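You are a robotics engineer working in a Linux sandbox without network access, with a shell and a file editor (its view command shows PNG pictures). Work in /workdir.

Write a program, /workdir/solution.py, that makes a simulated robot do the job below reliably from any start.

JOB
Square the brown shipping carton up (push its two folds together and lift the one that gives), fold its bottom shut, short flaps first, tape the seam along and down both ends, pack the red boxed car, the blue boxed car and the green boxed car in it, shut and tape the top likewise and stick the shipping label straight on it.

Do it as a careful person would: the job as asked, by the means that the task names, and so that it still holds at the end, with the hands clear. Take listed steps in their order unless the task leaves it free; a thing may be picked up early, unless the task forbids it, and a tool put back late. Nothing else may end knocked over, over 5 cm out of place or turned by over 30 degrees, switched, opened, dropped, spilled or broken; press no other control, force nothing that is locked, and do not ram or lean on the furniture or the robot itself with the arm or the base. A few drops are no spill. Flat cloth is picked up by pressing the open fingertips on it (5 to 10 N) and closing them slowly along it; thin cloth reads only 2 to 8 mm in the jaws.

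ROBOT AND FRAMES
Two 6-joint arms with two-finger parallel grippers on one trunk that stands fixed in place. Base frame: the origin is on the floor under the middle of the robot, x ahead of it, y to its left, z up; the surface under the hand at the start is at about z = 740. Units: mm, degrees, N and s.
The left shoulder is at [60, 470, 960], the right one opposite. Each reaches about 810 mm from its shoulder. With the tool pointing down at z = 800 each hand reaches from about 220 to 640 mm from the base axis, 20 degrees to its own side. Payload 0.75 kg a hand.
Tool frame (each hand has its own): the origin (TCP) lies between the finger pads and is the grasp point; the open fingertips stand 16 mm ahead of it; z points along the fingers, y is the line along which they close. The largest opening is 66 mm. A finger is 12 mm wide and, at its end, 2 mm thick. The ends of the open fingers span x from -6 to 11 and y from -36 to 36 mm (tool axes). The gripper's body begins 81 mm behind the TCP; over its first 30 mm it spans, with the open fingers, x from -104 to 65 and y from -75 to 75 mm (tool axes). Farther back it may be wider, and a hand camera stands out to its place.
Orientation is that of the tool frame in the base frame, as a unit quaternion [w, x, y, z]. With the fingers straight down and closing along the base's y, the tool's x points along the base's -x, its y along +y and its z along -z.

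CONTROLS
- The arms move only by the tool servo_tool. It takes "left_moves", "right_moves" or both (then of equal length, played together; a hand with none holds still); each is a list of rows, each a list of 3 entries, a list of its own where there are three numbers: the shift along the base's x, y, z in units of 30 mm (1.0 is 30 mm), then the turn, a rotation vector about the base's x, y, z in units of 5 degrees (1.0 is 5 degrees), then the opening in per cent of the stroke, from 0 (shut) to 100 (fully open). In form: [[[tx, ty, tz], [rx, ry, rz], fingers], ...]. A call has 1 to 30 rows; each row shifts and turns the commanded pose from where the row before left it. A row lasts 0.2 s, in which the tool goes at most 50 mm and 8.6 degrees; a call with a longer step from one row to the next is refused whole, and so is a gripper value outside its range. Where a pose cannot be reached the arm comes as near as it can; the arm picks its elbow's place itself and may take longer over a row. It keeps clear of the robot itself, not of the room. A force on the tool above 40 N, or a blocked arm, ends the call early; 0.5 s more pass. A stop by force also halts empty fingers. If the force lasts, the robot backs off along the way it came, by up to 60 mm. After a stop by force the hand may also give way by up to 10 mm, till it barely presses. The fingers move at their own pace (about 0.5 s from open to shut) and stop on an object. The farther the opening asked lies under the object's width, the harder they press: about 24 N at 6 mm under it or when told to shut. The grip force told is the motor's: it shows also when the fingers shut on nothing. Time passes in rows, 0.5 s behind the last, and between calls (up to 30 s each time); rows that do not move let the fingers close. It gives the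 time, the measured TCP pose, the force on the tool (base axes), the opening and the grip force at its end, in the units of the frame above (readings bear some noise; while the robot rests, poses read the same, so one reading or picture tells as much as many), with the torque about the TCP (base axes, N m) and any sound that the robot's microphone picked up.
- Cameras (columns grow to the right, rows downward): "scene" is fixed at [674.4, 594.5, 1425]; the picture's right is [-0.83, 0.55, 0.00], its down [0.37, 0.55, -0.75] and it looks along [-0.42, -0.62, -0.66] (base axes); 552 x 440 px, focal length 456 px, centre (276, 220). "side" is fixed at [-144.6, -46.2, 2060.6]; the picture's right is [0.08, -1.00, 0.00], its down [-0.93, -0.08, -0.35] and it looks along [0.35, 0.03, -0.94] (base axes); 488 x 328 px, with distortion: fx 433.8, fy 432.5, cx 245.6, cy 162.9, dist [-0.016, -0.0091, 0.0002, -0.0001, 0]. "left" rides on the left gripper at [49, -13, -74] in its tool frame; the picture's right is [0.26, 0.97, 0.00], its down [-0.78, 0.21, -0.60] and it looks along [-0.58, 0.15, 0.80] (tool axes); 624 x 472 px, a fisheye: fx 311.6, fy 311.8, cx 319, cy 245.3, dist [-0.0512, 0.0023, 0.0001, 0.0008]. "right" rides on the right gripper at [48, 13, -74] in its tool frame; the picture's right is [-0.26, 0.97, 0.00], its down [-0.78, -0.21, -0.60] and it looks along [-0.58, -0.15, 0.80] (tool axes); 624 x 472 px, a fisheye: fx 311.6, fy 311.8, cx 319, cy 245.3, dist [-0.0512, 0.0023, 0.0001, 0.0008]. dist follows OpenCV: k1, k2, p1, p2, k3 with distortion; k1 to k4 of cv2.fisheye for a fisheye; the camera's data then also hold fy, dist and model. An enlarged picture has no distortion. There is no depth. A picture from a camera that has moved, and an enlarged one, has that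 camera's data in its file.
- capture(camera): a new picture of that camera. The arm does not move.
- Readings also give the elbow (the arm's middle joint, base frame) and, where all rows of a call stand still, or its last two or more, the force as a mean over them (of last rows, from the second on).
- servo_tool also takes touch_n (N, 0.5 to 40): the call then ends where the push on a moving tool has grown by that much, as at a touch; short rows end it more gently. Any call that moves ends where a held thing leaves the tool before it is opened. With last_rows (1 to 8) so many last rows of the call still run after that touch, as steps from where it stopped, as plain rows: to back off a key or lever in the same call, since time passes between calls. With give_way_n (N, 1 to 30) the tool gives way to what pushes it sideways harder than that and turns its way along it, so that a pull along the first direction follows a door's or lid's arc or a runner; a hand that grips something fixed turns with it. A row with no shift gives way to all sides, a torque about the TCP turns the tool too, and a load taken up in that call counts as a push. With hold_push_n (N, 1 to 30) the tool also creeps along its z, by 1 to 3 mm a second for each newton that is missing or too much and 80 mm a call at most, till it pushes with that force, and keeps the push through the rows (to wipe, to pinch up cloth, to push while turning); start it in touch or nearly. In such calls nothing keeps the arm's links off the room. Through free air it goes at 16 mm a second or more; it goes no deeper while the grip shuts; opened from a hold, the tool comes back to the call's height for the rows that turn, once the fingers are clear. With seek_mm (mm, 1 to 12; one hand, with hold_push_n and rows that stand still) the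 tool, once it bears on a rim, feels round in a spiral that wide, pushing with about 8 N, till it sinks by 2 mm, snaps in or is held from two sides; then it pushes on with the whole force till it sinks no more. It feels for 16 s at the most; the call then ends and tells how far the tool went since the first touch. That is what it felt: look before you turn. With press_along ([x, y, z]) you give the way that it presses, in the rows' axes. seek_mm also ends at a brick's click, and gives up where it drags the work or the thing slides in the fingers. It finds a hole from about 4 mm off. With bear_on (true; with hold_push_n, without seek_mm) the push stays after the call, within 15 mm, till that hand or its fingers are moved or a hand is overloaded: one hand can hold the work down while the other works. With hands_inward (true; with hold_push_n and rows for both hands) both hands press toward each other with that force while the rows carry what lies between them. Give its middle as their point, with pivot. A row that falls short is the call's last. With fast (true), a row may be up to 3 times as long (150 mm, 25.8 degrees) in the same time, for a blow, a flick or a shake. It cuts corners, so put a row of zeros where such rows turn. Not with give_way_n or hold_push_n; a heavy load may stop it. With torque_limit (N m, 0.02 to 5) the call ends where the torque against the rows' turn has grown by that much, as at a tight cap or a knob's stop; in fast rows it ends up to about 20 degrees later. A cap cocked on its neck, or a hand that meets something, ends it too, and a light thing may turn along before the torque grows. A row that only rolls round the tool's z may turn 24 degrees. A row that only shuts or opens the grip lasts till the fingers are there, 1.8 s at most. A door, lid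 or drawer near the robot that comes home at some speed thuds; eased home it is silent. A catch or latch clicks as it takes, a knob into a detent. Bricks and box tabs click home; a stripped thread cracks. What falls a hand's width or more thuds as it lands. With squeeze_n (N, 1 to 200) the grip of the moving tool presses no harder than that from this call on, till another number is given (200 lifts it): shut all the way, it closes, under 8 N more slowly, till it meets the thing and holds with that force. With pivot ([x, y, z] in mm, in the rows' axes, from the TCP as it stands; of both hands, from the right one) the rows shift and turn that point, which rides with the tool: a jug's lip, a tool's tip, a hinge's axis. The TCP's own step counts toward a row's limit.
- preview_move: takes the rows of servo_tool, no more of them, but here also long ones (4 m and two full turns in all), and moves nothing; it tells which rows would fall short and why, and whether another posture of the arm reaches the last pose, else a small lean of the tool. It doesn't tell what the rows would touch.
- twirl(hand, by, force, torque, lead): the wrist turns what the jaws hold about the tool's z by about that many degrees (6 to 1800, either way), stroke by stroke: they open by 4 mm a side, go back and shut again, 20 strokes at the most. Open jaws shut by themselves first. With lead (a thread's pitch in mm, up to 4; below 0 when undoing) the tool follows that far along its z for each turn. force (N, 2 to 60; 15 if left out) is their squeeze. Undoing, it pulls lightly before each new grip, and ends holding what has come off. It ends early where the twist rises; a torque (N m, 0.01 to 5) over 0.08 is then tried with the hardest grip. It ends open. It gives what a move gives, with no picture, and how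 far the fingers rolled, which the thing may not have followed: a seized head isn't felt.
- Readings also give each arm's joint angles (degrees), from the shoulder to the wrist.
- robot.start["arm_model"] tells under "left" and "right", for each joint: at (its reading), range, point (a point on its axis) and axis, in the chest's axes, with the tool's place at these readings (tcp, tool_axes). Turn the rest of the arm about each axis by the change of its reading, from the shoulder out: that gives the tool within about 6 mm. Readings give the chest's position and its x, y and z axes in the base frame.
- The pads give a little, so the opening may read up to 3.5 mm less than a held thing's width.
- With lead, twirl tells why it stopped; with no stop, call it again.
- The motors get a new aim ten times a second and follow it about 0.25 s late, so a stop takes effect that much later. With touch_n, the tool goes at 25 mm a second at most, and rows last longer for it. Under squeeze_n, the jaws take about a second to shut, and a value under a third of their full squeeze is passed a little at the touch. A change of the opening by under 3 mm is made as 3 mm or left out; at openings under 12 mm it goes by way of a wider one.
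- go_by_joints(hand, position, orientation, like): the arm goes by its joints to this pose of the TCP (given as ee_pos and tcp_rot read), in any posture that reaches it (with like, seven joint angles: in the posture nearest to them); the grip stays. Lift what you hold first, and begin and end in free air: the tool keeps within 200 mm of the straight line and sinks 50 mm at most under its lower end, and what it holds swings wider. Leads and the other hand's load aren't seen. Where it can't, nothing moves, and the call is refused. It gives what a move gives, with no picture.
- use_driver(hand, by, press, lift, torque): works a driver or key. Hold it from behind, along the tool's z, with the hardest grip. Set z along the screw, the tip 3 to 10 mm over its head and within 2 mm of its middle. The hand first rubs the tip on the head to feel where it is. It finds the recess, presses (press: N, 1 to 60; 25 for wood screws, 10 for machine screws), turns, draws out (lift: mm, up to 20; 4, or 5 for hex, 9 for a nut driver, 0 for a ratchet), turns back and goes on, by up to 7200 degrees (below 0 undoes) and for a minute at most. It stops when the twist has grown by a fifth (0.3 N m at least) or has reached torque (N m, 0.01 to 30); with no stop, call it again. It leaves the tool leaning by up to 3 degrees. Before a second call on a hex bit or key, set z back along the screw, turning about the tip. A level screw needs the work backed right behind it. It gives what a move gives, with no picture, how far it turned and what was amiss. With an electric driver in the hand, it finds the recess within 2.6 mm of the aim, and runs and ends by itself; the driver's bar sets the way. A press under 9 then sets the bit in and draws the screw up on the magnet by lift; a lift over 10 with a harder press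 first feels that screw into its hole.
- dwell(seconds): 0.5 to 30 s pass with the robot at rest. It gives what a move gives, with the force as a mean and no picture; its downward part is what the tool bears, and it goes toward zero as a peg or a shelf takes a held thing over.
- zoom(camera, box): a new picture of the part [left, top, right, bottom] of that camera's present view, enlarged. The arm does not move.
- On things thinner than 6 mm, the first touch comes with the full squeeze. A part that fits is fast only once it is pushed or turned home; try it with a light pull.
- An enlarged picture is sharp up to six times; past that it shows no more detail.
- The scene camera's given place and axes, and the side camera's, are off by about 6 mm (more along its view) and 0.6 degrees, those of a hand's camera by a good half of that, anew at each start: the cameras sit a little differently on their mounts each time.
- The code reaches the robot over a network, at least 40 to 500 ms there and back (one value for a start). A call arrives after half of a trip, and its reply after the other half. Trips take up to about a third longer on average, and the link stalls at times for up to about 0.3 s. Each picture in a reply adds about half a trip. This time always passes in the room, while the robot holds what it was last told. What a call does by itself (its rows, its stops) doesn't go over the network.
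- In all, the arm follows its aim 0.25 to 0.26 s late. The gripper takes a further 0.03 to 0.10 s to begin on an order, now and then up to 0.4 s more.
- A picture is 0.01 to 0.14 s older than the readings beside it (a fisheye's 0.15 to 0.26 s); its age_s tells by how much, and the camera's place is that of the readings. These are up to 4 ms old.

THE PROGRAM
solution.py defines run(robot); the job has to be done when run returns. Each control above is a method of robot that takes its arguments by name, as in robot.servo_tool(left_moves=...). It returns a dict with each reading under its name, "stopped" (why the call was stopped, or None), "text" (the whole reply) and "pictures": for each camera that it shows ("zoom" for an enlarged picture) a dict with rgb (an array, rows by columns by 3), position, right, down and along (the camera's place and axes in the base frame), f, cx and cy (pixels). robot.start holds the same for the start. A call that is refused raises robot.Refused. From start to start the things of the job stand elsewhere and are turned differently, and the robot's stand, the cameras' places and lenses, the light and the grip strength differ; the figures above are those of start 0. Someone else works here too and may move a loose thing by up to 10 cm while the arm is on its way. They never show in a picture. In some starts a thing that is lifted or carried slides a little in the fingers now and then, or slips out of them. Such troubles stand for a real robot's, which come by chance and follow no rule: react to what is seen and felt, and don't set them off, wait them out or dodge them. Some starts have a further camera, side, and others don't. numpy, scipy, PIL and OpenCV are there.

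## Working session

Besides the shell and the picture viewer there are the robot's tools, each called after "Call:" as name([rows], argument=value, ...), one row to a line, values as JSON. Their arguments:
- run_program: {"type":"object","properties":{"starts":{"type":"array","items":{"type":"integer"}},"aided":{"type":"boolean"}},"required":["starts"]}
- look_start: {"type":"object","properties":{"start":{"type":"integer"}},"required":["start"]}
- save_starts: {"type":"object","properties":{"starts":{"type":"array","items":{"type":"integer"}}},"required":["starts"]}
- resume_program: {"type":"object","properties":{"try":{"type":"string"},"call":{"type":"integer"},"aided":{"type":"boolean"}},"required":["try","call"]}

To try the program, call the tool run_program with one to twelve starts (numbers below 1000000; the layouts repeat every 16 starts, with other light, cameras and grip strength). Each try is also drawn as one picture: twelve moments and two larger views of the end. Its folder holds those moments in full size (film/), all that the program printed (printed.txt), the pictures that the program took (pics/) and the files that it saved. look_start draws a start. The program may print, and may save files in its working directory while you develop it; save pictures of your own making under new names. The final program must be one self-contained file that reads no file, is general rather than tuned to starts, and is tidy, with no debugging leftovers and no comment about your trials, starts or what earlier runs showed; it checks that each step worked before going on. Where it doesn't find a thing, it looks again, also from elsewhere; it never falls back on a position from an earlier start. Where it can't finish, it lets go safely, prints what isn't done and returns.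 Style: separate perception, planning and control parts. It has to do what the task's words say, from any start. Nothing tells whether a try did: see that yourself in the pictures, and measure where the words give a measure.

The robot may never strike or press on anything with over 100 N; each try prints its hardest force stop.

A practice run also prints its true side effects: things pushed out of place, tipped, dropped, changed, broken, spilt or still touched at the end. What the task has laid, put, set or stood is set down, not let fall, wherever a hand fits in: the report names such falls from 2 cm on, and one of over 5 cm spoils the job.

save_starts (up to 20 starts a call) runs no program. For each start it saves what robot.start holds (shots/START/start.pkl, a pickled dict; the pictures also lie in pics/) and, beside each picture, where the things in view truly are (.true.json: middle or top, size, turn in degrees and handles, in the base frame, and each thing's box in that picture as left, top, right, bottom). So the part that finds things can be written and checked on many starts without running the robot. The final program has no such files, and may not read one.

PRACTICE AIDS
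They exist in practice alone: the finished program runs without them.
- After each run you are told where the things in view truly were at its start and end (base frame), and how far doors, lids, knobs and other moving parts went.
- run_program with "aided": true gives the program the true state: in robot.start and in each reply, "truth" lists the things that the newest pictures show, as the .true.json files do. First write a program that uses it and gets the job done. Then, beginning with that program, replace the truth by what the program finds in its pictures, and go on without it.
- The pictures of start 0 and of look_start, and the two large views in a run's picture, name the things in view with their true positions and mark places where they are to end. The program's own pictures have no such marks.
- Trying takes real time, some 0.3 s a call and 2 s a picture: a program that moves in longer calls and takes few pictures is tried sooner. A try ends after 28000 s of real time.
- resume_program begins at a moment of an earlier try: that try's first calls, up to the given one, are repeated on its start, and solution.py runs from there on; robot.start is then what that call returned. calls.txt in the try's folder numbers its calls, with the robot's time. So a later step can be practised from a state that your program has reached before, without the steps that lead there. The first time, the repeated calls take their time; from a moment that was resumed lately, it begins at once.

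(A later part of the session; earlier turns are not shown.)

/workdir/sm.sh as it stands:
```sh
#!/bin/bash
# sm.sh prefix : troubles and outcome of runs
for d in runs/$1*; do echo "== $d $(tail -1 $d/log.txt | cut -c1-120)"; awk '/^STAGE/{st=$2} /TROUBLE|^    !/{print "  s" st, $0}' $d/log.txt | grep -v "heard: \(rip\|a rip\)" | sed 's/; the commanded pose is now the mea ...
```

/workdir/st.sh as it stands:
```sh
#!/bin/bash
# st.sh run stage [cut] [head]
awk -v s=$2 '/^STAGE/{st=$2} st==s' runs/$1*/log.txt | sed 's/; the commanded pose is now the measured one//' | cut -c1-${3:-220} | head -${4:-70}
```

Call:
run_program(starts=[86,87,89,91,96,97], aided=true)

```text
start 86: the program ran to its end; ended at 1711 s after 746 calls; force stops 0; side effects: none; picture: runs/126_start86/film.png
truly, at the start (base frame, mm): brown shipping carton middle [340.0, 126.0, 742.0], turned -71.0 degrees; red boxed car middle [327.0, 379.0, 761.0], turned 77.0 degrees; brown shipping carton inside top [296.0, 111.0, 816.0], turned -71.0 degrees; blue boxed car middle [433.0, 349.0, 761.0], turned -83.0 degrees; green boxed car middle [528.0, 276.0, 761.0], turned 80.0 degrees; shipping label middle [568.0, -198.0, 815.0], turned -95.0 degrees; brown shipping carton back bottom flap middle [302.0, -40.0, 751.0], turned to 0.0 degrees (shut 90.0, open 0.0); brown shipping carton back wall middle [387.0, -11.0, 751.0], turned to 178.0 degrees (shut 90.0, open 0.0); brown shipping carton right wall middle [396.0, -37.0, 744.0], turned to 2.0 degrees (shut 90.0, open 0.0); brown shipping carton front bottom flap middle [255.0, 97.0, 742.0], turned to 0.0 degrees (shut 90.0, open 0.0); brown shipping carton left bottom flap middle [250.0, 124.0, 749.0], turned to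 0.0 degrees (shut 90.0, open 0.0); brown shipping carton left wall middle [331.0, 152.0, 749.0], turned to 2.0 degrees (shut 90.0, open 0.0); brown shipping carton left top flap middle [413.0, 180.0, 749.0], turned to 0.0 degrees (shut 90.0, open 0.0); brown shipping carton back top flap middle [472.0, 18.0, 751.0], turned to 0.0 degrees (shut 90.0, open 0.0); brown shipping carton right top flap middle [478.0, -9.0, 744.0], turned to -0.0 degrees (shut 90.0, open 0.0); brown shipping carton front top flap middle [425.0, 156.0, 742.0], turned to 0.0 degrees (shut 90.0, open 0.0)
truly, at the end (base frame, mm): brown shipping carton middle [259.0, 15.0, 795.0], turned 126.0 degrees; red boxed car middle [359.0, 6.0, 769.0], turned 36.0 degrees; brown shipping carton inside top [319.0, 59.0, 748.0], turned 126.0 degrees; blue boxed car middle [275.0, 110.0, 769.0], turned -137.0 degrees; green boxed car middle [318.0, 57.0, 765.0], turned 37.0 degrees; shipping label middle [291.0, 39.0, 850.0], turned 36.0 degrees; guide pillar middle [355.0, -545.0, 775.0], turned -90.0 degrees; guide pillar middle [355.0, -605.0, 775.0], turned -90.0 degrees; red tape gun middle [384.0, -260.0, 769.0], turned -58.0 degrees; cavity insert middle [435.0, -550.0, 753.0], turned 86.0 degrees; brown shipping carton right top flap middle [281.0, 112.0, 844.0], turned to 89.8 degrees (shut 90.0, open 0.0); cavity insert middle [435.0, -625.0, 753.0], turned -90.0 degrees; cavity insert middle [510.0, -550.0, 753.0], turned -87.0 degrees; brown shipping carton right wall middle [259.0, 141.0, 795.0], turned to 89.9 degrees (shut 90.0, open 0.0); brown shipping carton back top flap middle [349.0, 82.0, 848.0], turned to 90.1 degrees (shut 90.0, open 0.0); clamp bar middle [330.0, -705.0, 746.0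], turned -3.0 degrees
truly, parts that move: brown shipping carton back bottom flap turns from 90 (shut) to 0 (open) degrees: 0 at the start, -2.2 to 90.3 on the way, 90 at the end; brown shipping carton back wall turns from 90 (shut) to 0 (open) degrees: 178 at the start, 45 to 178 on the way, 90.1 at the end; brown shipping carton right wall turns from 90 (shut) to 0 (open) degrees: 2 at the start, 2 to 135 on the way, 89.9 at the end; brown shipping carton front bottom flap turns from 90 (shut) to 0 (open) degrees: 0 at the start, 0 to 90.3 on the way, 90 at the end; brown shipping carton left bottom flap turns from 90 (shut) to 0 (open) degrees: 0 at the start, -9.9 to 134.5 on the way, 89.7 at the end; brown shipping carton left wall turns from 90 (shut) to 0 (open) degrees: 2 at the start, 2 to 135 on the way, 89.9 at the end; brown shipping carton left top flap turns from 90 (shut) to 0 (open) degrees: 0 at the start, -0.2 to 134.7 on the way, 89.8 at the end; brown shipping carton back top flap turns from 90 (shut) to 0 (open) degrees: 0 at the start, -46.3 to 90.3 on the way, 90.1 at the end

start 87: the program ran to its end; ended at 1775 s after 780 calls; force stops 0; side effects: none; picture: runs/126_start87/film.png
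truly, at the start (base frame, mm): red boxed car middle [245.0, 134.0, 761.0], turned -101.0 degrees; brown shipping carton inside top [451.0, 59.0, 816.0], turned -98.0 degrees; blue boxed car middle [378.0, 247.0, 761.0], turned -83.0 degrees; green boxed car middle [567.0, 296.0, 761.0], turned 70.0 degrees; shipping label middle [592.0, -358.0, 815.0], turned -96.0 degrees; brown shipping carton left bottom flap middle [416.0, 92.0, 748.0], turned to 0.0 degrees (shut 90.0, open 0.0); brown shipping carton front bottom flap middle [408.0, 65.0, 742.0], turned to 0.0 degrees (shut 90.0, open 0.0); brown shipping carton back bottom flap middle [387.0, -78.0, 751.0], turned to 0.0 degrees (shut 90.0, open 0.0); brown shipping carton left wall middle [501.0, 80.0, 748.0], turned to 2.0 degrees (shut 90.0, open 0.0); brown shipping carton right bottom flap middle [387.0, -106.0, 744.0], turned to -0.0 degrees (shut 90.0, open 0.0); brown shipping carton back wall middle [476.0, -91.0, 751.0], turned to 178.0 degrees (shut 90.0, open 0.0); brown shipping carton right wall middle [472.0, -119.0, 744.0], turned to 2.0 degrees (shut 90.0, open 0.0); brown shipping carton left top flap middle [587.0, 67.0, 748.0], turned to 0.0 degrees (shut 90.0, open 0.0); brown shipping carton front top flap middle [587.0, 39.0, 742.0], turned to 0.0 degrees (shut 90.0, open 0.0); brown shipping carton back top flap middle [566.0, -104.0, 751.0], turned to 0.0 degrees (shut 90.0, open 0.0); brown shipping carton right top flap middle [558.0, -131.0, 744.0], turned to -0.0 degrees (shut 90.0, open 0.0)
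truly, at the end (base frame, mm): brown shipping carton middle [327.0, -114.0, 795.0], turned 149.0 degrees; red boxed car middle [306.0, -17.0, 769.0], turned 54.0 degrees; brown shipping carton inside top [365.0, -51.0, 748.0], turned 149.0 degrees; blue boxed car middle [424.0, -83.0, 769.0], turned 59.0 degrees; green boxed car middle [367.0, -52.0, 765.0], turned -121.0 degrees; shipping label middle [349.0, -77.0, 850.0], turned 60.0 degrees; red tape gun middle [317.0, -399.0, 769.0], turned -77.0 degrees; guide pillar middle [305.0, -645.0, 775.0], turned -90.0 degrees; cavity insert middle [385.0, -650.0, 753.0], turned 86.0 degrees; guide pillar middle [305.0, -705.0, 775.0], turned -90.0 degrees; cavity insert middle [460.0, -650.0, 753.0], turned -87.0 degrees; brown shipping carton front top flap middle [346.0, -83.0, 848.0], turned to 90.2 degrees (shut 90.0, open 0.0); brown shipping carton left top flap middle [421.0, -84.0, 844.0], turned to 89.9 degrees (shut 90.0, open 0.0); label feeder middle [618.0, -361.0, 777.0], turned -96.0 degrees; cavity insert middle [385.0, -725.0, 753.0], turned -90.0 degrees; brown shipping carton left wall middle [452.0, -103.0, 795.0], turned to 90.0 degrees (shut 90.0, open 0.0)
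truly, parts that move: brown shipping carton left bottom flap turns from 90 (shut) to 0 (open) degrees: 0 at the start, -10.9 to 134.4 on the way, 89.7 at the end; brown shipping carton front bottom flap turns from 90 (shut) to 0 (open) degrees: 0 at the start, 0 to 90.3 on the way, 90 at the end; brown shipping carton back bottom flap turns from 90 (shut) to 0 (open) degrees: 0 at the start, -0.9 to 90.3 on the way, 90 at the end; brown shipping carton left wall turns from 90 (shut) to 0 (open) degrees: 2 at the start, 2 to 135 on the way, 90 at the end; brown shipping carton right bottom flap turns from 90 (shut) to 0 (open) degrees: -0 at the start, -11.8 to 134.9 on the way, 89.7 at the end; brown shipping carton back wall turns from 90 (shut) to 0 (open) degrees: 178 at the start, 45 to 178 on the way, 90 at the end; brown shipping carton right wall turns from 90 (shut) to 0 (open) degrees: 2 at the start, 2 to 135 on the way, 90 at the end; brown shipping carton left top flap turns from 90 (shut) to 0 (open) degrees: 0 at the start, 0 to 134.4 on the way, 89.9 at the end

start 89: the program ran to its end; ended at 1688 s after 783 calls; force stops 0; side effects: none; picture: runs/126_start89/film.png
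truly, at the start (base frame, mm): brown shipping carton middle [379.0, 103.0, 742.0], turned -64.0 degrees; red boxed car middle [347.0, 313.0, 761.0], turned -91.0 degrees; brown shipping carton inside top [337.0, 82.0, 816.0], turned -64.0 degrees; blue boxed car middle [464.0, 335.0, 761.0], turned 89.0 degrees; green boxed car middle [599.0, 337.0, 761.0], turned -129.0 degrees; shipping label middle [571.0, -284.0, 815.0], turned -86.0 degrees; brown shipping carton back bottom flap middle [362.0, -67.0, 751.0], turned to 0.0 degrees (shut 90.0, open 0.0); brown shipping carton back wall middle [443.0, -27.0, 751.0], turned to 178.0 degrees (shut 90.0, open 0.0); brown shipping carton front bottom flap middle [298.0, 63.0, 742.0], turned to 0.0 degrees (shut 90.0, open 0.0); brown shipping carton left bottom flap middle [289.0, 90.0, 749.0], turned to 0.0 degrees (shut 90.0, open 0.0); brown shipping carton left wall middle [367.0, 128.0, 749.0], turned to 2.0 degrees (shut 90.0, open 0.0); brown shipping carton back top flap middle [524.0, 13.0, 751.0], turned to 0.0 degrees (shut 90.0, open 0.0); brown shipping carton front top flap middle [460.0, 143.0, 742.0], turned to 0.0 degrees (shut 90.0, open 0.0); brown shipping carton left top flap middle [444.0, 166.0, 749.0], turned to 0.0 degrees (shut 90.0, open 0.0); red tape gun middle [403.0, -301.0, 769.0], turned -81.0 degrees; label feeder middle [597.0, -282.0, 777.0], turned -86.0 degrees
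truly, at the end (base frame, mm): brown shipping carton middle [319.0, -99.0, 795.0], turned 149.0 degrees; red boxed car middle [414.0, -74.0, 769.0], turned -126.0 degrees; brown shipping carton inside top [358.0, -35.0, 748.0], turned 149.0 degrees; blue boxed car middle [296.0, -8.0, 769.0], turned 64.0 degrees; green boxed car middle [357.0, -39.0, 765.0], turned 59.0 degrees; shipping label middle [338.0, -59.0, 850.0], turned 58.0 degrees; guide pillar middle [355.0, -545.0, 775.0], turned -90.0 degrees; red tape gun middle [394.0, -306.0, 769.0], turned -63.0 degrees; guide pillar middle [355.0, -605.0, 775.0], turned -90.0 degrees; cavity insert middle [435.0, -550.0, 753.0], turned 86.0 degrees; cavity insert middle [435.0, -625.0, 753.0], turned -90.0 degrees; cavity insert middle [510.0, -550.0, 753.0], turned -87.0 degrees; clamp bar middle [330.0, -705.0, 746.0], turned -3.0 degrees; brown shipping carton front top flap middle [338.0, -67.0, 848.0], turned to 90.2 degrees (shut 90.0, open 0.0); cavity insert middle [510.0, -625.0, 753.0], turned 94.0 degrees; brown shipping carton left top flap middle [413.0, -69.0, 844.0], turned to 89.9 degrees (shut 90.0, open 0.0)
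truly, parts that move: brown shipping carton back bottom flap turns from 90 (shut) to 0 (open) degrees: 0 at the start, -1 to 90.4 on the way, 90 at the end; brown shipping carton back wall turns from 90 (shut) to 0 (open) degrees: 178 at the start, 45 to 178 on the way, 90.1 at the end; brown shipping carton front bottom flap turns from 90 (shut) to 0 (open) degrees: 0 at the start, 0 to 90.3 on the way, 90 at the end; brown shipping carton left bottom flap turns from 90 (shut) to 0 (open) degrees: 0 at the start, -11 to 134.2 on the way, 89.7 at the end; brown shipping carton left wall turns from 90 (shut) to 0 (open) degrees: 2 at the start, 2 to 135 on the way, 89.9 at the end; brown shipping carton back top flap turns from 90 (shut) to 0 (open) degrees: 0 at the start, -47.2 to 90.4 on the way, 90.2 at the end; brown shipping carton front top flap turns from 90 (shut) to 0 (open) degrees: 0 at the start, -45.1 to 90.3 on the way, 90.2 at the end; brown shipping carton left top flap turns from 90 (shut) to 0 (open) degrees: 0 at the start, 0 to 133.8 on the way, 89.9 at the end

start 91: the program ran to its end; ended at 1706 s after 764 calls; force stops 0; side effects: none; picture: runs/126_start91/film.png
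truly, at the start (base frame, mm): brown shipping carton middle [458.0, 53.0, 742.0], turned -96.0 degrees; red boxed car middle [325.0, 276.0, 761.0], turned -79.0 degrees; brown shipping carton inside top [411.0, 57.0, 816.0], turned -96.0 degrees; blue boxed car middle [458.0, 332.0, 761.0], turned 110.0 degrees; green boxed car middle [686.0, 193.0, 761.0], turned -168.0 degrees; shipping label middle [596.0, -418.0, 815.0], turned -126.0 degrees; brown shipping carton back bottom flap middle [354.0, -83.0, 751.0], turned to 0.0 degrees (shut 90.0, open 0.0); brown shipping carton right bottom flap middle [355.0, -110.0, 744.0], turned to -0.0 degrees (shut 90.0, open 0.0); brown shipping carton back wall middle [444.0, -91.0, 751.0], turned to 178.0 degrees (shut 90.0, open 0.0); brown shipping carton right wall middle [441.0, -119.0, 744.0], turned to 2.0 degrees (shut 90.0, open 0.0); brown shipping carton front bottom flap middle [368.0, 62.0, 742.0], turned to 0.0 degrees (shut 90.0, open 0.0); brown shipping carton left bottom flap middle [375.0, 89.0, 748.0], turned to 0.0 degrees (shut 90.0, open 0.0); brown shipping carton back top flap middle [533.0, -100.0, 751.0], turned to 0.0 degrees (shut 90.0, open 0.0); brown shipping carton left wall middle [461.0, 80.0, 748.0], turned to 2.0 degrees (shut 90.0, open 0.0); brown shipping carton front top flap middle [548.0, 44.0, 742.0], turned to 0.0 degrees (shut 90.0, open 0.0); brown shipping carton left top flap middle [547.0, 72.0, 748.0], turned to 0.0 degrees (shut 90.0, open 0.0)
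truly, at the end (base frame, mm): brown shipping carton middle [330.0, -117.0, 795.0], turned 150.0 degrees; red boxed car middle [425.0, -88.0, 769.0], turned -126.0 degrees; brown shipping carton inside top [367.0, -53.0, 748.0], turned 150.0 degrees; blue boxed car middle [308.0, -20.0, 769.0], turned 65.0 degrees; green boxed car middle [368.0, -53.0, 765.0], turned 59.0 degrees; shipping label middle [351.0, -80.0, 850.0], turned 61.0 degrees; red tape gun middle [368.0, -393.0, 769.0], turned -75.0 degrees; guide pillar middle [355.0, -645.0, 775.0], turned -90.0 degrees; guide pillar middle [355.0, -705.0, 775.0], turned -90.0 degrees; cavity insert middle [435.0, -650.0, 753.0], turned 86.0 degrees; brown shipping carton front top flap middle [349.0, -85.0, 848.0], turned to 90.2 degrees (shut 90.0, open 0.0); brown shipping carton left top flap middle [423.0, -86.0, 844.0], turned to 89.9 degrees (shut 90.0, open 0.0); label feeder middle [617.0, -433.0, 777.0], turned -126.0 degrees; cavity insert middle [510.0, -650.0, 753.0], turned -87.0 degrees; brown shipping carton left wall middle [455.0, -104.0, 795.0], turned to 89.9 degrees (shut 90.0, open 0.0); cavity insert middle [435.0, -725.0, 753.0], turned -90.0 degrees
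truly, parts that move: brown shipping carton back bottom flap turns from 90 (shut) to 0 (open) degrees: 0 at the start, -1.5 to 90.3 on the way, 90 at the end; brown shipping carton right bottom flap turns from 90 (shut) to 0 (open) degrees: -0 at the start, -11 to 134.6 on the way, 89.7 at the end; brown shipping carton back wall turns from 90 (shut) to 0 (open) degrees: 178 at the start, 45 to 178 on the way, 90.1 at the end; brown shipping carton right wall turns from 90 (shut) to 0 (open) degrees: 2 at the start, 2 to 135 on the way, 89.9 at the end; brown shipping carton front bottom flap turns from 90 (shut) to 0 (open) degrees: 0 at the start, 0 to 90.3 on the way, 90 at the end; brown shipping carton left bottom flap turns from 90 (shut) to 0 (open) degrees: 0 at the start, -12 to 134.2 on the way, 89.7 at the end; brown shipping carton back top flap turns from 90 (shut) to 0 (open) degrees: 0 at the start, -44.7 to 90.4 on the way, 90.1 at the end; brown shipping carton left wall turns from 90 (shut) to 0 (open) degrees: 2 at the start, 2 to 135 on the way, 89.9 at the end

start 96: the program ran to its end; ended at 1582 s after 735 calls; force stops 0; side effects: none; picture: runs/126_start96/film.png
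truly, at the start (base frame, mm): brown shipping carton middle [297.0, 29.0, 742.0], turned -61.0 degrees; red boxed car middle [226.0, 232.0, 761.0], turned 85.0 degrees; brown shipping carton inside top [256.0, 6.0, 816.0], turned -61.0 degrees; blue boxed car middle [338.0, 291.0, 761.0], turned -85.0 degrees; green boxed car middle [529.0, 259.0, 761.0], turned 63.0 degrees; shipping label middle [430.0, -291.0, 815.0], turned -77.0 degrees; brown shipping carton back wall middle [367.0, -98.0, 751.0], turned to 178.0 degrees (shut 90.0, open 0.0); brown shipping carton back top flap middle [446.0, -54.0, 751.0], turned to 0.0 degrees (shut 90.0, open 0.0); brown shipping carton back bottom flap middle [288.0, -141.0, 751.0], turned to 0.0 degrees (shut 90.0, open 0.0); brown shipping carton left wall middle [283.0, 53.0, 748.0], turned to 2.0 degrees (shut 90.0, open 0.0); brown shipping carton front top flap middle [376.0, 73.0, 742.0], turned to 0.0 degrees (shut 90.0, open 0.0); brown shipping carton front bottom flap middle [218.0, -14.0, 742.0], turned to 0.0 degrees (shut 90.0, open 0.0); brown shipping carton left top flap middle [359.0, 95.0, 748.0], turned to 0.0 degrees (shut 90.0, open 0.0); brown shipping carton left bottom flap middle [208.0, 12.0, 748.0], turned to 0.0 degrees (shut 90.0, open 0.0); label feeder middle [456.0, -285.0, 777.0], turned -77.0 degrees; carton leaflet middle [668.0, -101.0, 873.0], turned -84.0 degrees
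truly, at the end (base frame, mm): brown shipping carton middle [341.0, 43.0, 795.0], turned 65.0 degrees; red boxed car middle [220.0, 251.0, 761.0], turned 97.0 degrees; brown shipping carton inside top [409.0, 12.0, 748.0], turned 65.0 degrees; blue boxed car middle [340.0, 299.0, 761.0], turned -86.0 degrees; green boxed car middle [532.0, 268.0, 761.0], turned 66.0 degrees; shipping label middle [430.0, -291.0, 815.0], turned -77.0 degrees; brown shipping carton right top flap middle [451.0, 106.0, 881.0], turned to -0.0 degrees (shut 90.0, open 0.0); brown shipping carton front top flap middle [330.0, 48.0, 883.0], turned to -19.4 degrees (shut 90.0, open 0.0); brown shipping carton back top flap middle [489.0, -23.0, 883.0], turned to -21.0 degrees (shut 90.0, open 0.0); brown shipping carton left top flap middle [367.0, -80.0, 881.0], turned to 0.0 degrees (shut 90.0, open 0.0); brown shipping carton right wall middle [452.0, 106.0, 795.0], turned to 89.3 degrees (shut 90.0, open 0.0); brown shipping carton back wall middle [477.0, -17.0, 795.0], turned to 90.7 degrees (shut 90.0, open 0.0); brown shipping carton left wall middle [367.0, -80.0, 795.0], turned to 89.3 degrees (shut 90.0, open 0.0); brown shipping carton right bottom flap middle [437.0, 72.0, 746.0], turned to 89.8 degrees (shut 90.0, open 0.0); brown shipping carton front bottom flap middle [375.0, 28.0, 742.0], turned to 90.1 degrees (shut 90.0, open 0.0); brown shipping carton back bottom flap middle [444.0, -2.0, 742.0], turned to 90.0 degrees (shut 90.0, open 0.0)
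truly, parts that move: brown shipping carton back wall turns from 90 (shut) to 0 (open) degrees: 178 at the start, 45 to 178 on the way, 90.7 at the end; brown shipping carton back top flap turns from 90 (shut) to 0 (open) degrees: 0 at the start, -46.6 to 2.2 on the way, -21 at the end; brown shipping carton back bottom flap turns from 90 (shut) to 0 (open) degrees: 0 at the start, -0.9 to 90.3 on the way, 90 at the end; brown shipping carton left wall turns from 90 (shut) to 0 (open) degrees: 2 at the start, 2 to 135 on the way, 89.3 at the end; brown shipping carton front top flap turns from 90 (shut) to 0 (open) degrees: 0 at the start, -44.1 to 2.1 on the way, -19.4 at the end; brown shipping carton front bottom flap turns from 90 (shut) to 0 (open) degrees: 0 at the start, -1.9 to 90.3 on the way, 90.1 at the end; brown shipping carton left top flap turns from 90 (shut) to 0 (open) degrees: 0 at the start, 0 to 0 on the way, 0 at the end; brown shipping carton left bottom flap turns from 90 (shut) to 0 (open) degrees: 0 at the start, -10.5 to 133.9 on the way, 89.8 at the end

start 97: the program ran to its end; ended at 1695 s after 748 calls; force stops 0; side effects: none; picture: runs/126_start97/film.png
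truly, at the start (base frame, mm): brown shipping carton middle [495.0, 66.0, 742.0], turned -103.0 degrees; red boxed car middle [405.0, 366.0, 761.0], turned -53.0 degrees; brown shipping carton inside top [449.0, 76.0, 816.0], turned -103.0 degrees; blue boxed car middle [659.0, 246.0, 761.0], turned -18.0 degrees; green boxed car middle [543.0, 374.0, 761.0], turned -80.0 degrees; shipping label middle [643.0, -376.0, 815.0], turned -59.0 degrees; brown shipping carton back bottom flap middle [375.0, -56.0, 751.0], turned to 0.0 degrees (shut 90.0, open 0.0); brown shipping carton back wall middle [463.0, -76.0, 751.0], turned to 178.0 degrees (shut 90.0, open 0.0); brown shipping carton front bottom flap middle [407.0, 86.0, 742.0], turned to 0.0 degrees (shut 90.0, open 0.0); brown shipping carton back top flap middle [551.0, -95.0, 751.0], turned to 0.0 degrees (shut 90.0, open 0.0); brown shipping carton left bottom flap middle [417.0, 112.0, 748.0], turned to 0.0 degrees (shut 90.0, open 0.0); brown shipping carton left wall middle [501.0, 93.0, 748.0], turned to 2.0 degrees (shut 90.0, open 0.0); red tape gun middle [402.0, -348.0, 769.0], turned -70.0 degrees; brown shipping carton front top flap middle [583.0, 46.0, 742.0], turned to 0.0 degrees (shut 90.0, open 0.0); brown shipping carton left top flap middle [585.0, 74.0, 748.0], turned to 0.0 degrees (shut 90.0, open 0.0)
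truly, at the end (base frame, mm): brown shipping carton middle [337.0, -109.0, 795.0], turned 150.0 degrees; red boxed car middle [432.0, -77.0, 769.0], turned -125.0 degrees; brown shipping carton inside top [374.0, -44.0, 748.0], turned 150.0 degrees; blue boxed car middle [313.0, -10.0, 769.0], turned -117.0 degrees; green boxed car middle [374.0, -41.0, 765.0], turned -120.0 degrees; shipping label middle [356.0, -72.0, 850.0], turned 64.0 degrees; red tape gun middle [403.0, -349.0, 769.0], turned -70.0 degrees; guide pillar middle [405.0, -595.0, 775.0], turned -90.0 degrees; guide pillar middle [405.0, -655.0, 775.0], turned -90.0 degrees; cavity insert middle [485.0, -600.0, 753.0], turned 86.0 degrees; brown shipping carton front top flap middle [355.0, -76.0, 848.0], turned to 90.2 degrees (shut 90.0, open 0.0); cavity insert middle [485.0, -675.0, 753.0], turned -90.0 degrees; cavity insert middle [560.0, -600.0, 753.0], turned -87.0 degrees; brown shipping carton left top flap middle [431.0, -76.0, 844.0], turned to 89.9 degrees (shut 90.0, open 0.0); brown shipping carton left wall middle [463.0, -94.0, 795.0], turned to 90.0 degrees (shut 90.0, open 0.0); clamp bar middle [380.0, -755.0, 746.0], turned -3.0 degrees
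truly, parts that move: brown shipping carton back bottom flap turns from 90 (shut) to 0 (open) degrees: 0 at the start, -1.2 to 90.3 on the way, 90 at the end; brown shipping carton back wall turns from 90 (shut) to 0 (open) degrees: 178 at the start, 45 to 178 on the way, 90 at the end; brown shipping carton front bottom flap turns from 90 (shut) to 0 (open) degrees: 0 at the start, -1.1 to 90.3 on the way, 90 at the end; brown shipping carton back top flap turns from 90 (shut) to 0 (open) degrees: 0 at the start, -45.7 to 90.4 on the way, 90.2 at the end; brown shipping carton left bottom flap turns from 90 (shut) to 0 (open) degrees: 0 at the start, -11 to 134.9 on the way, 89.7 at the end; brown shipping carton left wall turns from 90 (shut) to 0 (open) degrees: 2 at the start, 2 to 135 on the way, 90 at the end; brown shipping carton front top flap turns from 90 (shut) to 0 (open) degrees: 0 at the start, -46.3 to 90.3 on the way, 90.2 at the end; brown shipping carton left top flap turns from 90 (shut) to 0 (open) degrees: 0 at the start, -0.8 to 133.7 on the way, 89.9 at the end
```

```bash
cd /workdir && ./sm.sh 126 220 16; ./st.sh 126_start96 7 240 80
```

```text
== runs/126_start86 END call 746 clock 1710.7 cpu 265
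  s5     ! 306 servo_tool  ['heard: snap']
  s12     ! 623 servo_tool  ['heard: snap, rip']
  s12     ! 625 servo_tool  ['heard: snap']
== runs/126_start87 END call 780 clock 1774.4 cpu 257
  s5     ! 314 servo_tool  ['heard: snap']
  s12     ! 697 servo_tool  ['heard: snap']
== runs/126_start89 END call 783 clock 1687.5 cpu 297
  s5     ! 329 servo_tool  ['heard: snap']
  s12     ! 674 servo_tool  ['heard: snap']
== runs/126_start91 END call 764 clock 1706.0 cpu 273
  s5     ! 309 servo_tool  ['heard: snap']
  s12     ! 676 servo_tool  ['heard: snap']
  s13     ! 758 servo_tool  ['left hand out of reach, approached as far as the arm can: row 1 (row 1: joint 2 at its end (1 is at the shoulder); short by 3.0 mm and 0.0 degrees)']
== runs/126_start96 GAVE UP Trouble('it does not get into the carton')
  s2     ! 183 servo_tool  ["right hand out of reach, approached as far as the arm can: row 1 (row 1: the arm can't take that pose from this posture; short by 0.0 mm and 4.0 degrees)"]
  s5     ! 359 servo_tool  ['heard: snap']
  s7     ! 485 servo_tool stopped in row 5 (left hand): the held thing left the tool []
  s7   TROUBLE 485 stopped in row 5 (left hand): the held thing left the tool @ pack_car:2751 shift_car:2714 take_car:2701 lift:2240 perf:2988 perform:1739
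  s7     ! 499 servo_tool  ["left hand out of reach, approached as far as the arm can: row 5 (row 5: the arm would meet the robot's body; short by 7.0 mm and 0.0 degrees)"]
  s7     ! 500 servo_tool  ["left hand out of reach, approached as far as the arm can: row 1 (row 1: the arm would meet the robot's body; short by 3.0 mm and 1.0 degrees)"]
  s7     ! 518 servo_tool  ["left hand out of reach, approached as far as the arm can: row 6 (row 6: the arm would meet the robot's body; short by 7.0 mm and 0.0 degrees)"]
  s7     ! 540 servo_tool  ["left hand out of reach, approached as far as the arm can: row 4 (row 4: the arm would meet the robot's body; short by 10.0 mm and 0.0 degrees)"]
  s7   TROUBLE 540 a hand strayed from its way @ pack:2686 pack_car:2754 take_car:2696 reach_for:2229 perf:2988 perform:1741
  s7     ! 554 servo_tool  ["left hand out of reach, approached as far as the arm can: row 5 (row 5: the arm would meet the robot's body; short by 7.0 mm and 0.0 degrees)"]
  s7     ! 555 servo_tool  ["left hand out of reach, approached as far as the arm can: row 1 (row 1: the arm would meet the robot's body; short by 3.0 mm and 1.0 degrees)"]
  s7     ! 573 servo_tool  ["left hand out of reach, approached as far as the arm can: row 5 (row 5: the arm would meet the robot's body; short by 6.0 mm and 0.0 degrees)"]
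  s7     ! 574 servo_tool  ["left hand out of reach, approached as far as the arm can: row 1 (row 1: the arm would meet the robot's body; short by 4.0 mm and 1.0 degrees)"]
  s7     ! 592 servo_tool  ["left hand out of reach, approached as far as the arm can: row 6 (row 6: the arm would meet the robot's body; short by 7.0 mm and 0.0 degrees)"]
  s7     ! 593 servo_tool  ["left hand out of reach, approached as far as the arm can: row 1 (row 1: the arm would meet the robot's body; short by 3.0 mm and 1.0 degrees)"]
  s7     ! 616 servo_tool  ["left hand out of reach, approached as far as the arm can: row 3 (row 3: the arm would meet the robot's body; short by 11.0 mm and 0.0 degrees)"]
== runs/126_start97 END call 748 clock 1695.3 cpu 264
  s5     ! 314 servo_tool  ['heard: snap']
  s12     ! 653 servo_tool  ['heard: snap']
STAGE 7 packing the red car call 453 clock 1019.4 cpu 177
  chose best_place (405,10,848)-115 20
  fit carton_stayed card 0456r (384,13,848)-7 d [1.9 1.3 0.2] a0.80 
   do slide 2463 #457 (-1,0,-1)
   grip right 0 2.4 30.3N
   do slide 2467 #462 (-1,-2,0) (-1,-2,0) (1,-1,0) (-1,-1,-1)
   grip right 40 40.3 0.1N
   do slide 2470 #464 (0,-2,0)
  carton 0466l,0468r (406,11,848)-115 d (1,1,0) (0,-16,0,-20) skew-2 a0.81 | bbf=90 btf=-21 fbf=90.1 ftf=-19.4 lbf=89.8 lw=89.3 rbf=89.8 err(3,1) 1
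  chose best_place (406,11,848)-115 20
  fit find red 0471l (228,251,762)98 d [ 6.8 20.5 13.1] a0.68 err(-1,0,0) -0 tilt0
  chose best_grip G(-33,-2,19)(-5,2,-9) -5
  rated best_grip G(-33,-2,19)(-5,2,-9) -5
  chose best_grip G(-20,-2,16)(4,3,-9) 3
  rated best_grip G(-20,-2,16)(4,3,-9) 3
  chose best_grip G(-20,-2,16)(4,3,-9) 3
  rated best_grip G(-20,-2,16)(4,3,-9) 3
  tight reach_for left 3 4 robot step1.2 (55,27,111,-2,69,-27)
  fit stayed red 0476l (228,251,762)98 d [ 0.9 -0.4  0.2] a0.93 err(0,0,0) 0 tilt0
   do reach_for 2227 #477 (0,2,-1)
   do reach_for 2229 #481 (-1,1,0)
   grip left 34 54.7 30.0N
    ! 485 servo_tool stopped in row 5 (left hand): the held thing left the tool []
  TROUBLE 485 stopped in row 5 (left hand): the held thing left the tool @ pack_car:2751 shift_car:2714 take_car:2701 lift:2240 perf:2988 perform:1739
   do lift 2240 #485 (0,0,0)
  vote in_carton card 0492l 0.99
  vote in_carton red 0492l -1.00
  chose best_place (406,11,848)-115 20
  fit find red 0494l (213,249,762)96 d [-14.8  -1.9  -1.3] a0.71 err(-3,-1,0) -0 tilt0
  chose best_grip G(33,-2,19)(5,2,-9) -18
  rated best_grip G(33,-2,19)(5,2,-9) -18
  chose best_grip G(-3,-3,19)(0,3,-10) -12
  rated best_grip G(-3,-3,19)(0,3,-10) -12
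  chose pull_car [(273,249,762)96 15 0] -12
  rated pull_car [(273,249,762)96 15 0] 18 -12 -8
  tight pull_car left -12 -11 robot step3.2 (49,0,153,6,11,-10)
  fit stayed red 0497l (216,252,762)96 d [ 2.7  2.3 -0. ] a0.36 err(0,1,0) -0 tilt0
    ! 499 servo_tool  ["left hand out of reach, approached as far as the arm can: row 5 (row 5: the arm would meet the robot's body; short by 7.0 mm and 0.0 degrees)"]
    ! 500 servo_tool  ["left hand out of reach, approached as far as the arm can: row 1 (row 1: the arm would meet the robot's body; short by 3.0 mm and 1.0 degrees)"]
   do pull_car 2734 #507 (0,0,-1) (-2,-1,-17) (-1,-2,-16) (-2,0,-17) (-2,0,-17) (-3,0,-17) (-4,0,-16) (1,0,-15) (0,2,-18) (-1,3,-17)
  fit find red 0509l (216,251,762)96 d [-57.6   1.8  -0.2] a0.92 err(-1,1,0) -0 tilt0
  fit find red 0509l,0511l (215,251,762)96 d [-0.1  0.   0.1] a0.84 err(-1,1,0) -0 tilt0
  chose best_grip G(-33,-2,19)(-5,2,-9) -17
  rated best_grip G(-33,-2,19)(-5,2,-9) -17
  chose best_grip G(-3,-3,19)(0,3,-10) -9
  rated best_grip G(-3,-3,19)(0,3,-10) -9
  chose pull_car [(275,251,762)96 15 0] -12
  rated pull_car [(275,251,762)96 15 0] 16 -12 -8
  tight pull_car left -12 -11 robot step3.2 (49,0,153,6,11,-10)
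  fit stayed red 0516l (216,251,762)96 d [ 0.2  0.3 -0. ] a0.41 err(-1,1,0) -0 tilt0
    ! 518 servo_tool  ["left hand out of reach, approached as far as the arm can: row 6 (row 6: the arm would meet the robot's body; short by 7.0 mm and 0.0 degrees)"]
   do pull_car 2734 #526 (1,-1,0) (0,-2,-17) (0,-2,-17) (-4,-2,-17) (-3,-2,-18) (-4,-2,-19) (-3,-2,-20) (1,-1,-18) (-1,1,-20) (-2,4,-23)
  fit find red 0529l (325,121,762)125 d [  49.1 -129.8   28.8] a0.00 err(108,-129,0) 28 tilt0
  spot red (215,250,762)90
  fit find red 0529l (215,252,762)96 d [0.2 1.7 6. ] a0.92 err(-1,1,0) -1 tilt0
  fit find red 0529l,0531l (216,251,762)96 d [ 0.3 -0.5  0. ] a0.73 err(-1,1,0) -1 tilt0
  chose best_grip G(33,-2,19)(5,2,-9) -17
  rated best_grip G(33,-2,19)(5,2,-9) -17
  chose best_grip G(-3,-3,19)(0,3,-10) -9
  rated best_grip G(-3,-3,19)(0,3,-10) -9
  chose pull_car [(276,251,762)96 15 0] -12
  rated pull_car [(276,251,762)96 15 0] 16 -12 -8
  tight pull_car left -12 -11 robot step3.2 (49,0,153,6,11,-10)
  fit stayed red 0534l (215,252,762)96 d [-0.2  0.7  0.1] a0.32 err(-1,1,0) -0 tilt0
  chose best_grip G(-33,-2,19)(-5,2,-9) -17
  rated best_grip G(-33,-2,19)(-5,2,-9) -17
  tight reach_for left -17 -15 robot step1.0 (40,16,144,75,27,-110)
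  fit stayed red 0538l (216,250,762)96 d [ 0.7 -1.1  0. ] a0.93 err(0,0,0) -1 tilt0
   do reach_for 2227 #539 (0,1,0)
    ! 540 servo_tool  ["left hand out of reach, approached as far as the arm can: row 4 (row 4: the arm would meet the robot's body; short by 10.0 mm and 0.0 degrees)"]
  TROUBLE 540 a hand strayed from its way @ pack:2686 pack_car:2754 take_car:2696 reach_for:2229 perf:2988 perform:1741
   do reach_for 2229 #540 (-5,-14,-29)
  vote in_carton card 0547l 0.99
  vote in_carton red 0547l -1.00
  chose best_place (406,11,848)-115 20
  fit find red 0549l (215,250,762)96 d [-1.2 -0.5  0.1] a0.92 err(-2,0,0) -0 tilt0
  chose best_grip G(33,-2,19)(5,2,-9) -16
  rated best_grip G(33,-2,19)(5,2,-9) -16
  chose best_grip G(-3,-3,19)(0,3,-10) -10
  rated best_grip G(-3,-3,19)(0,3,-10) -10
```

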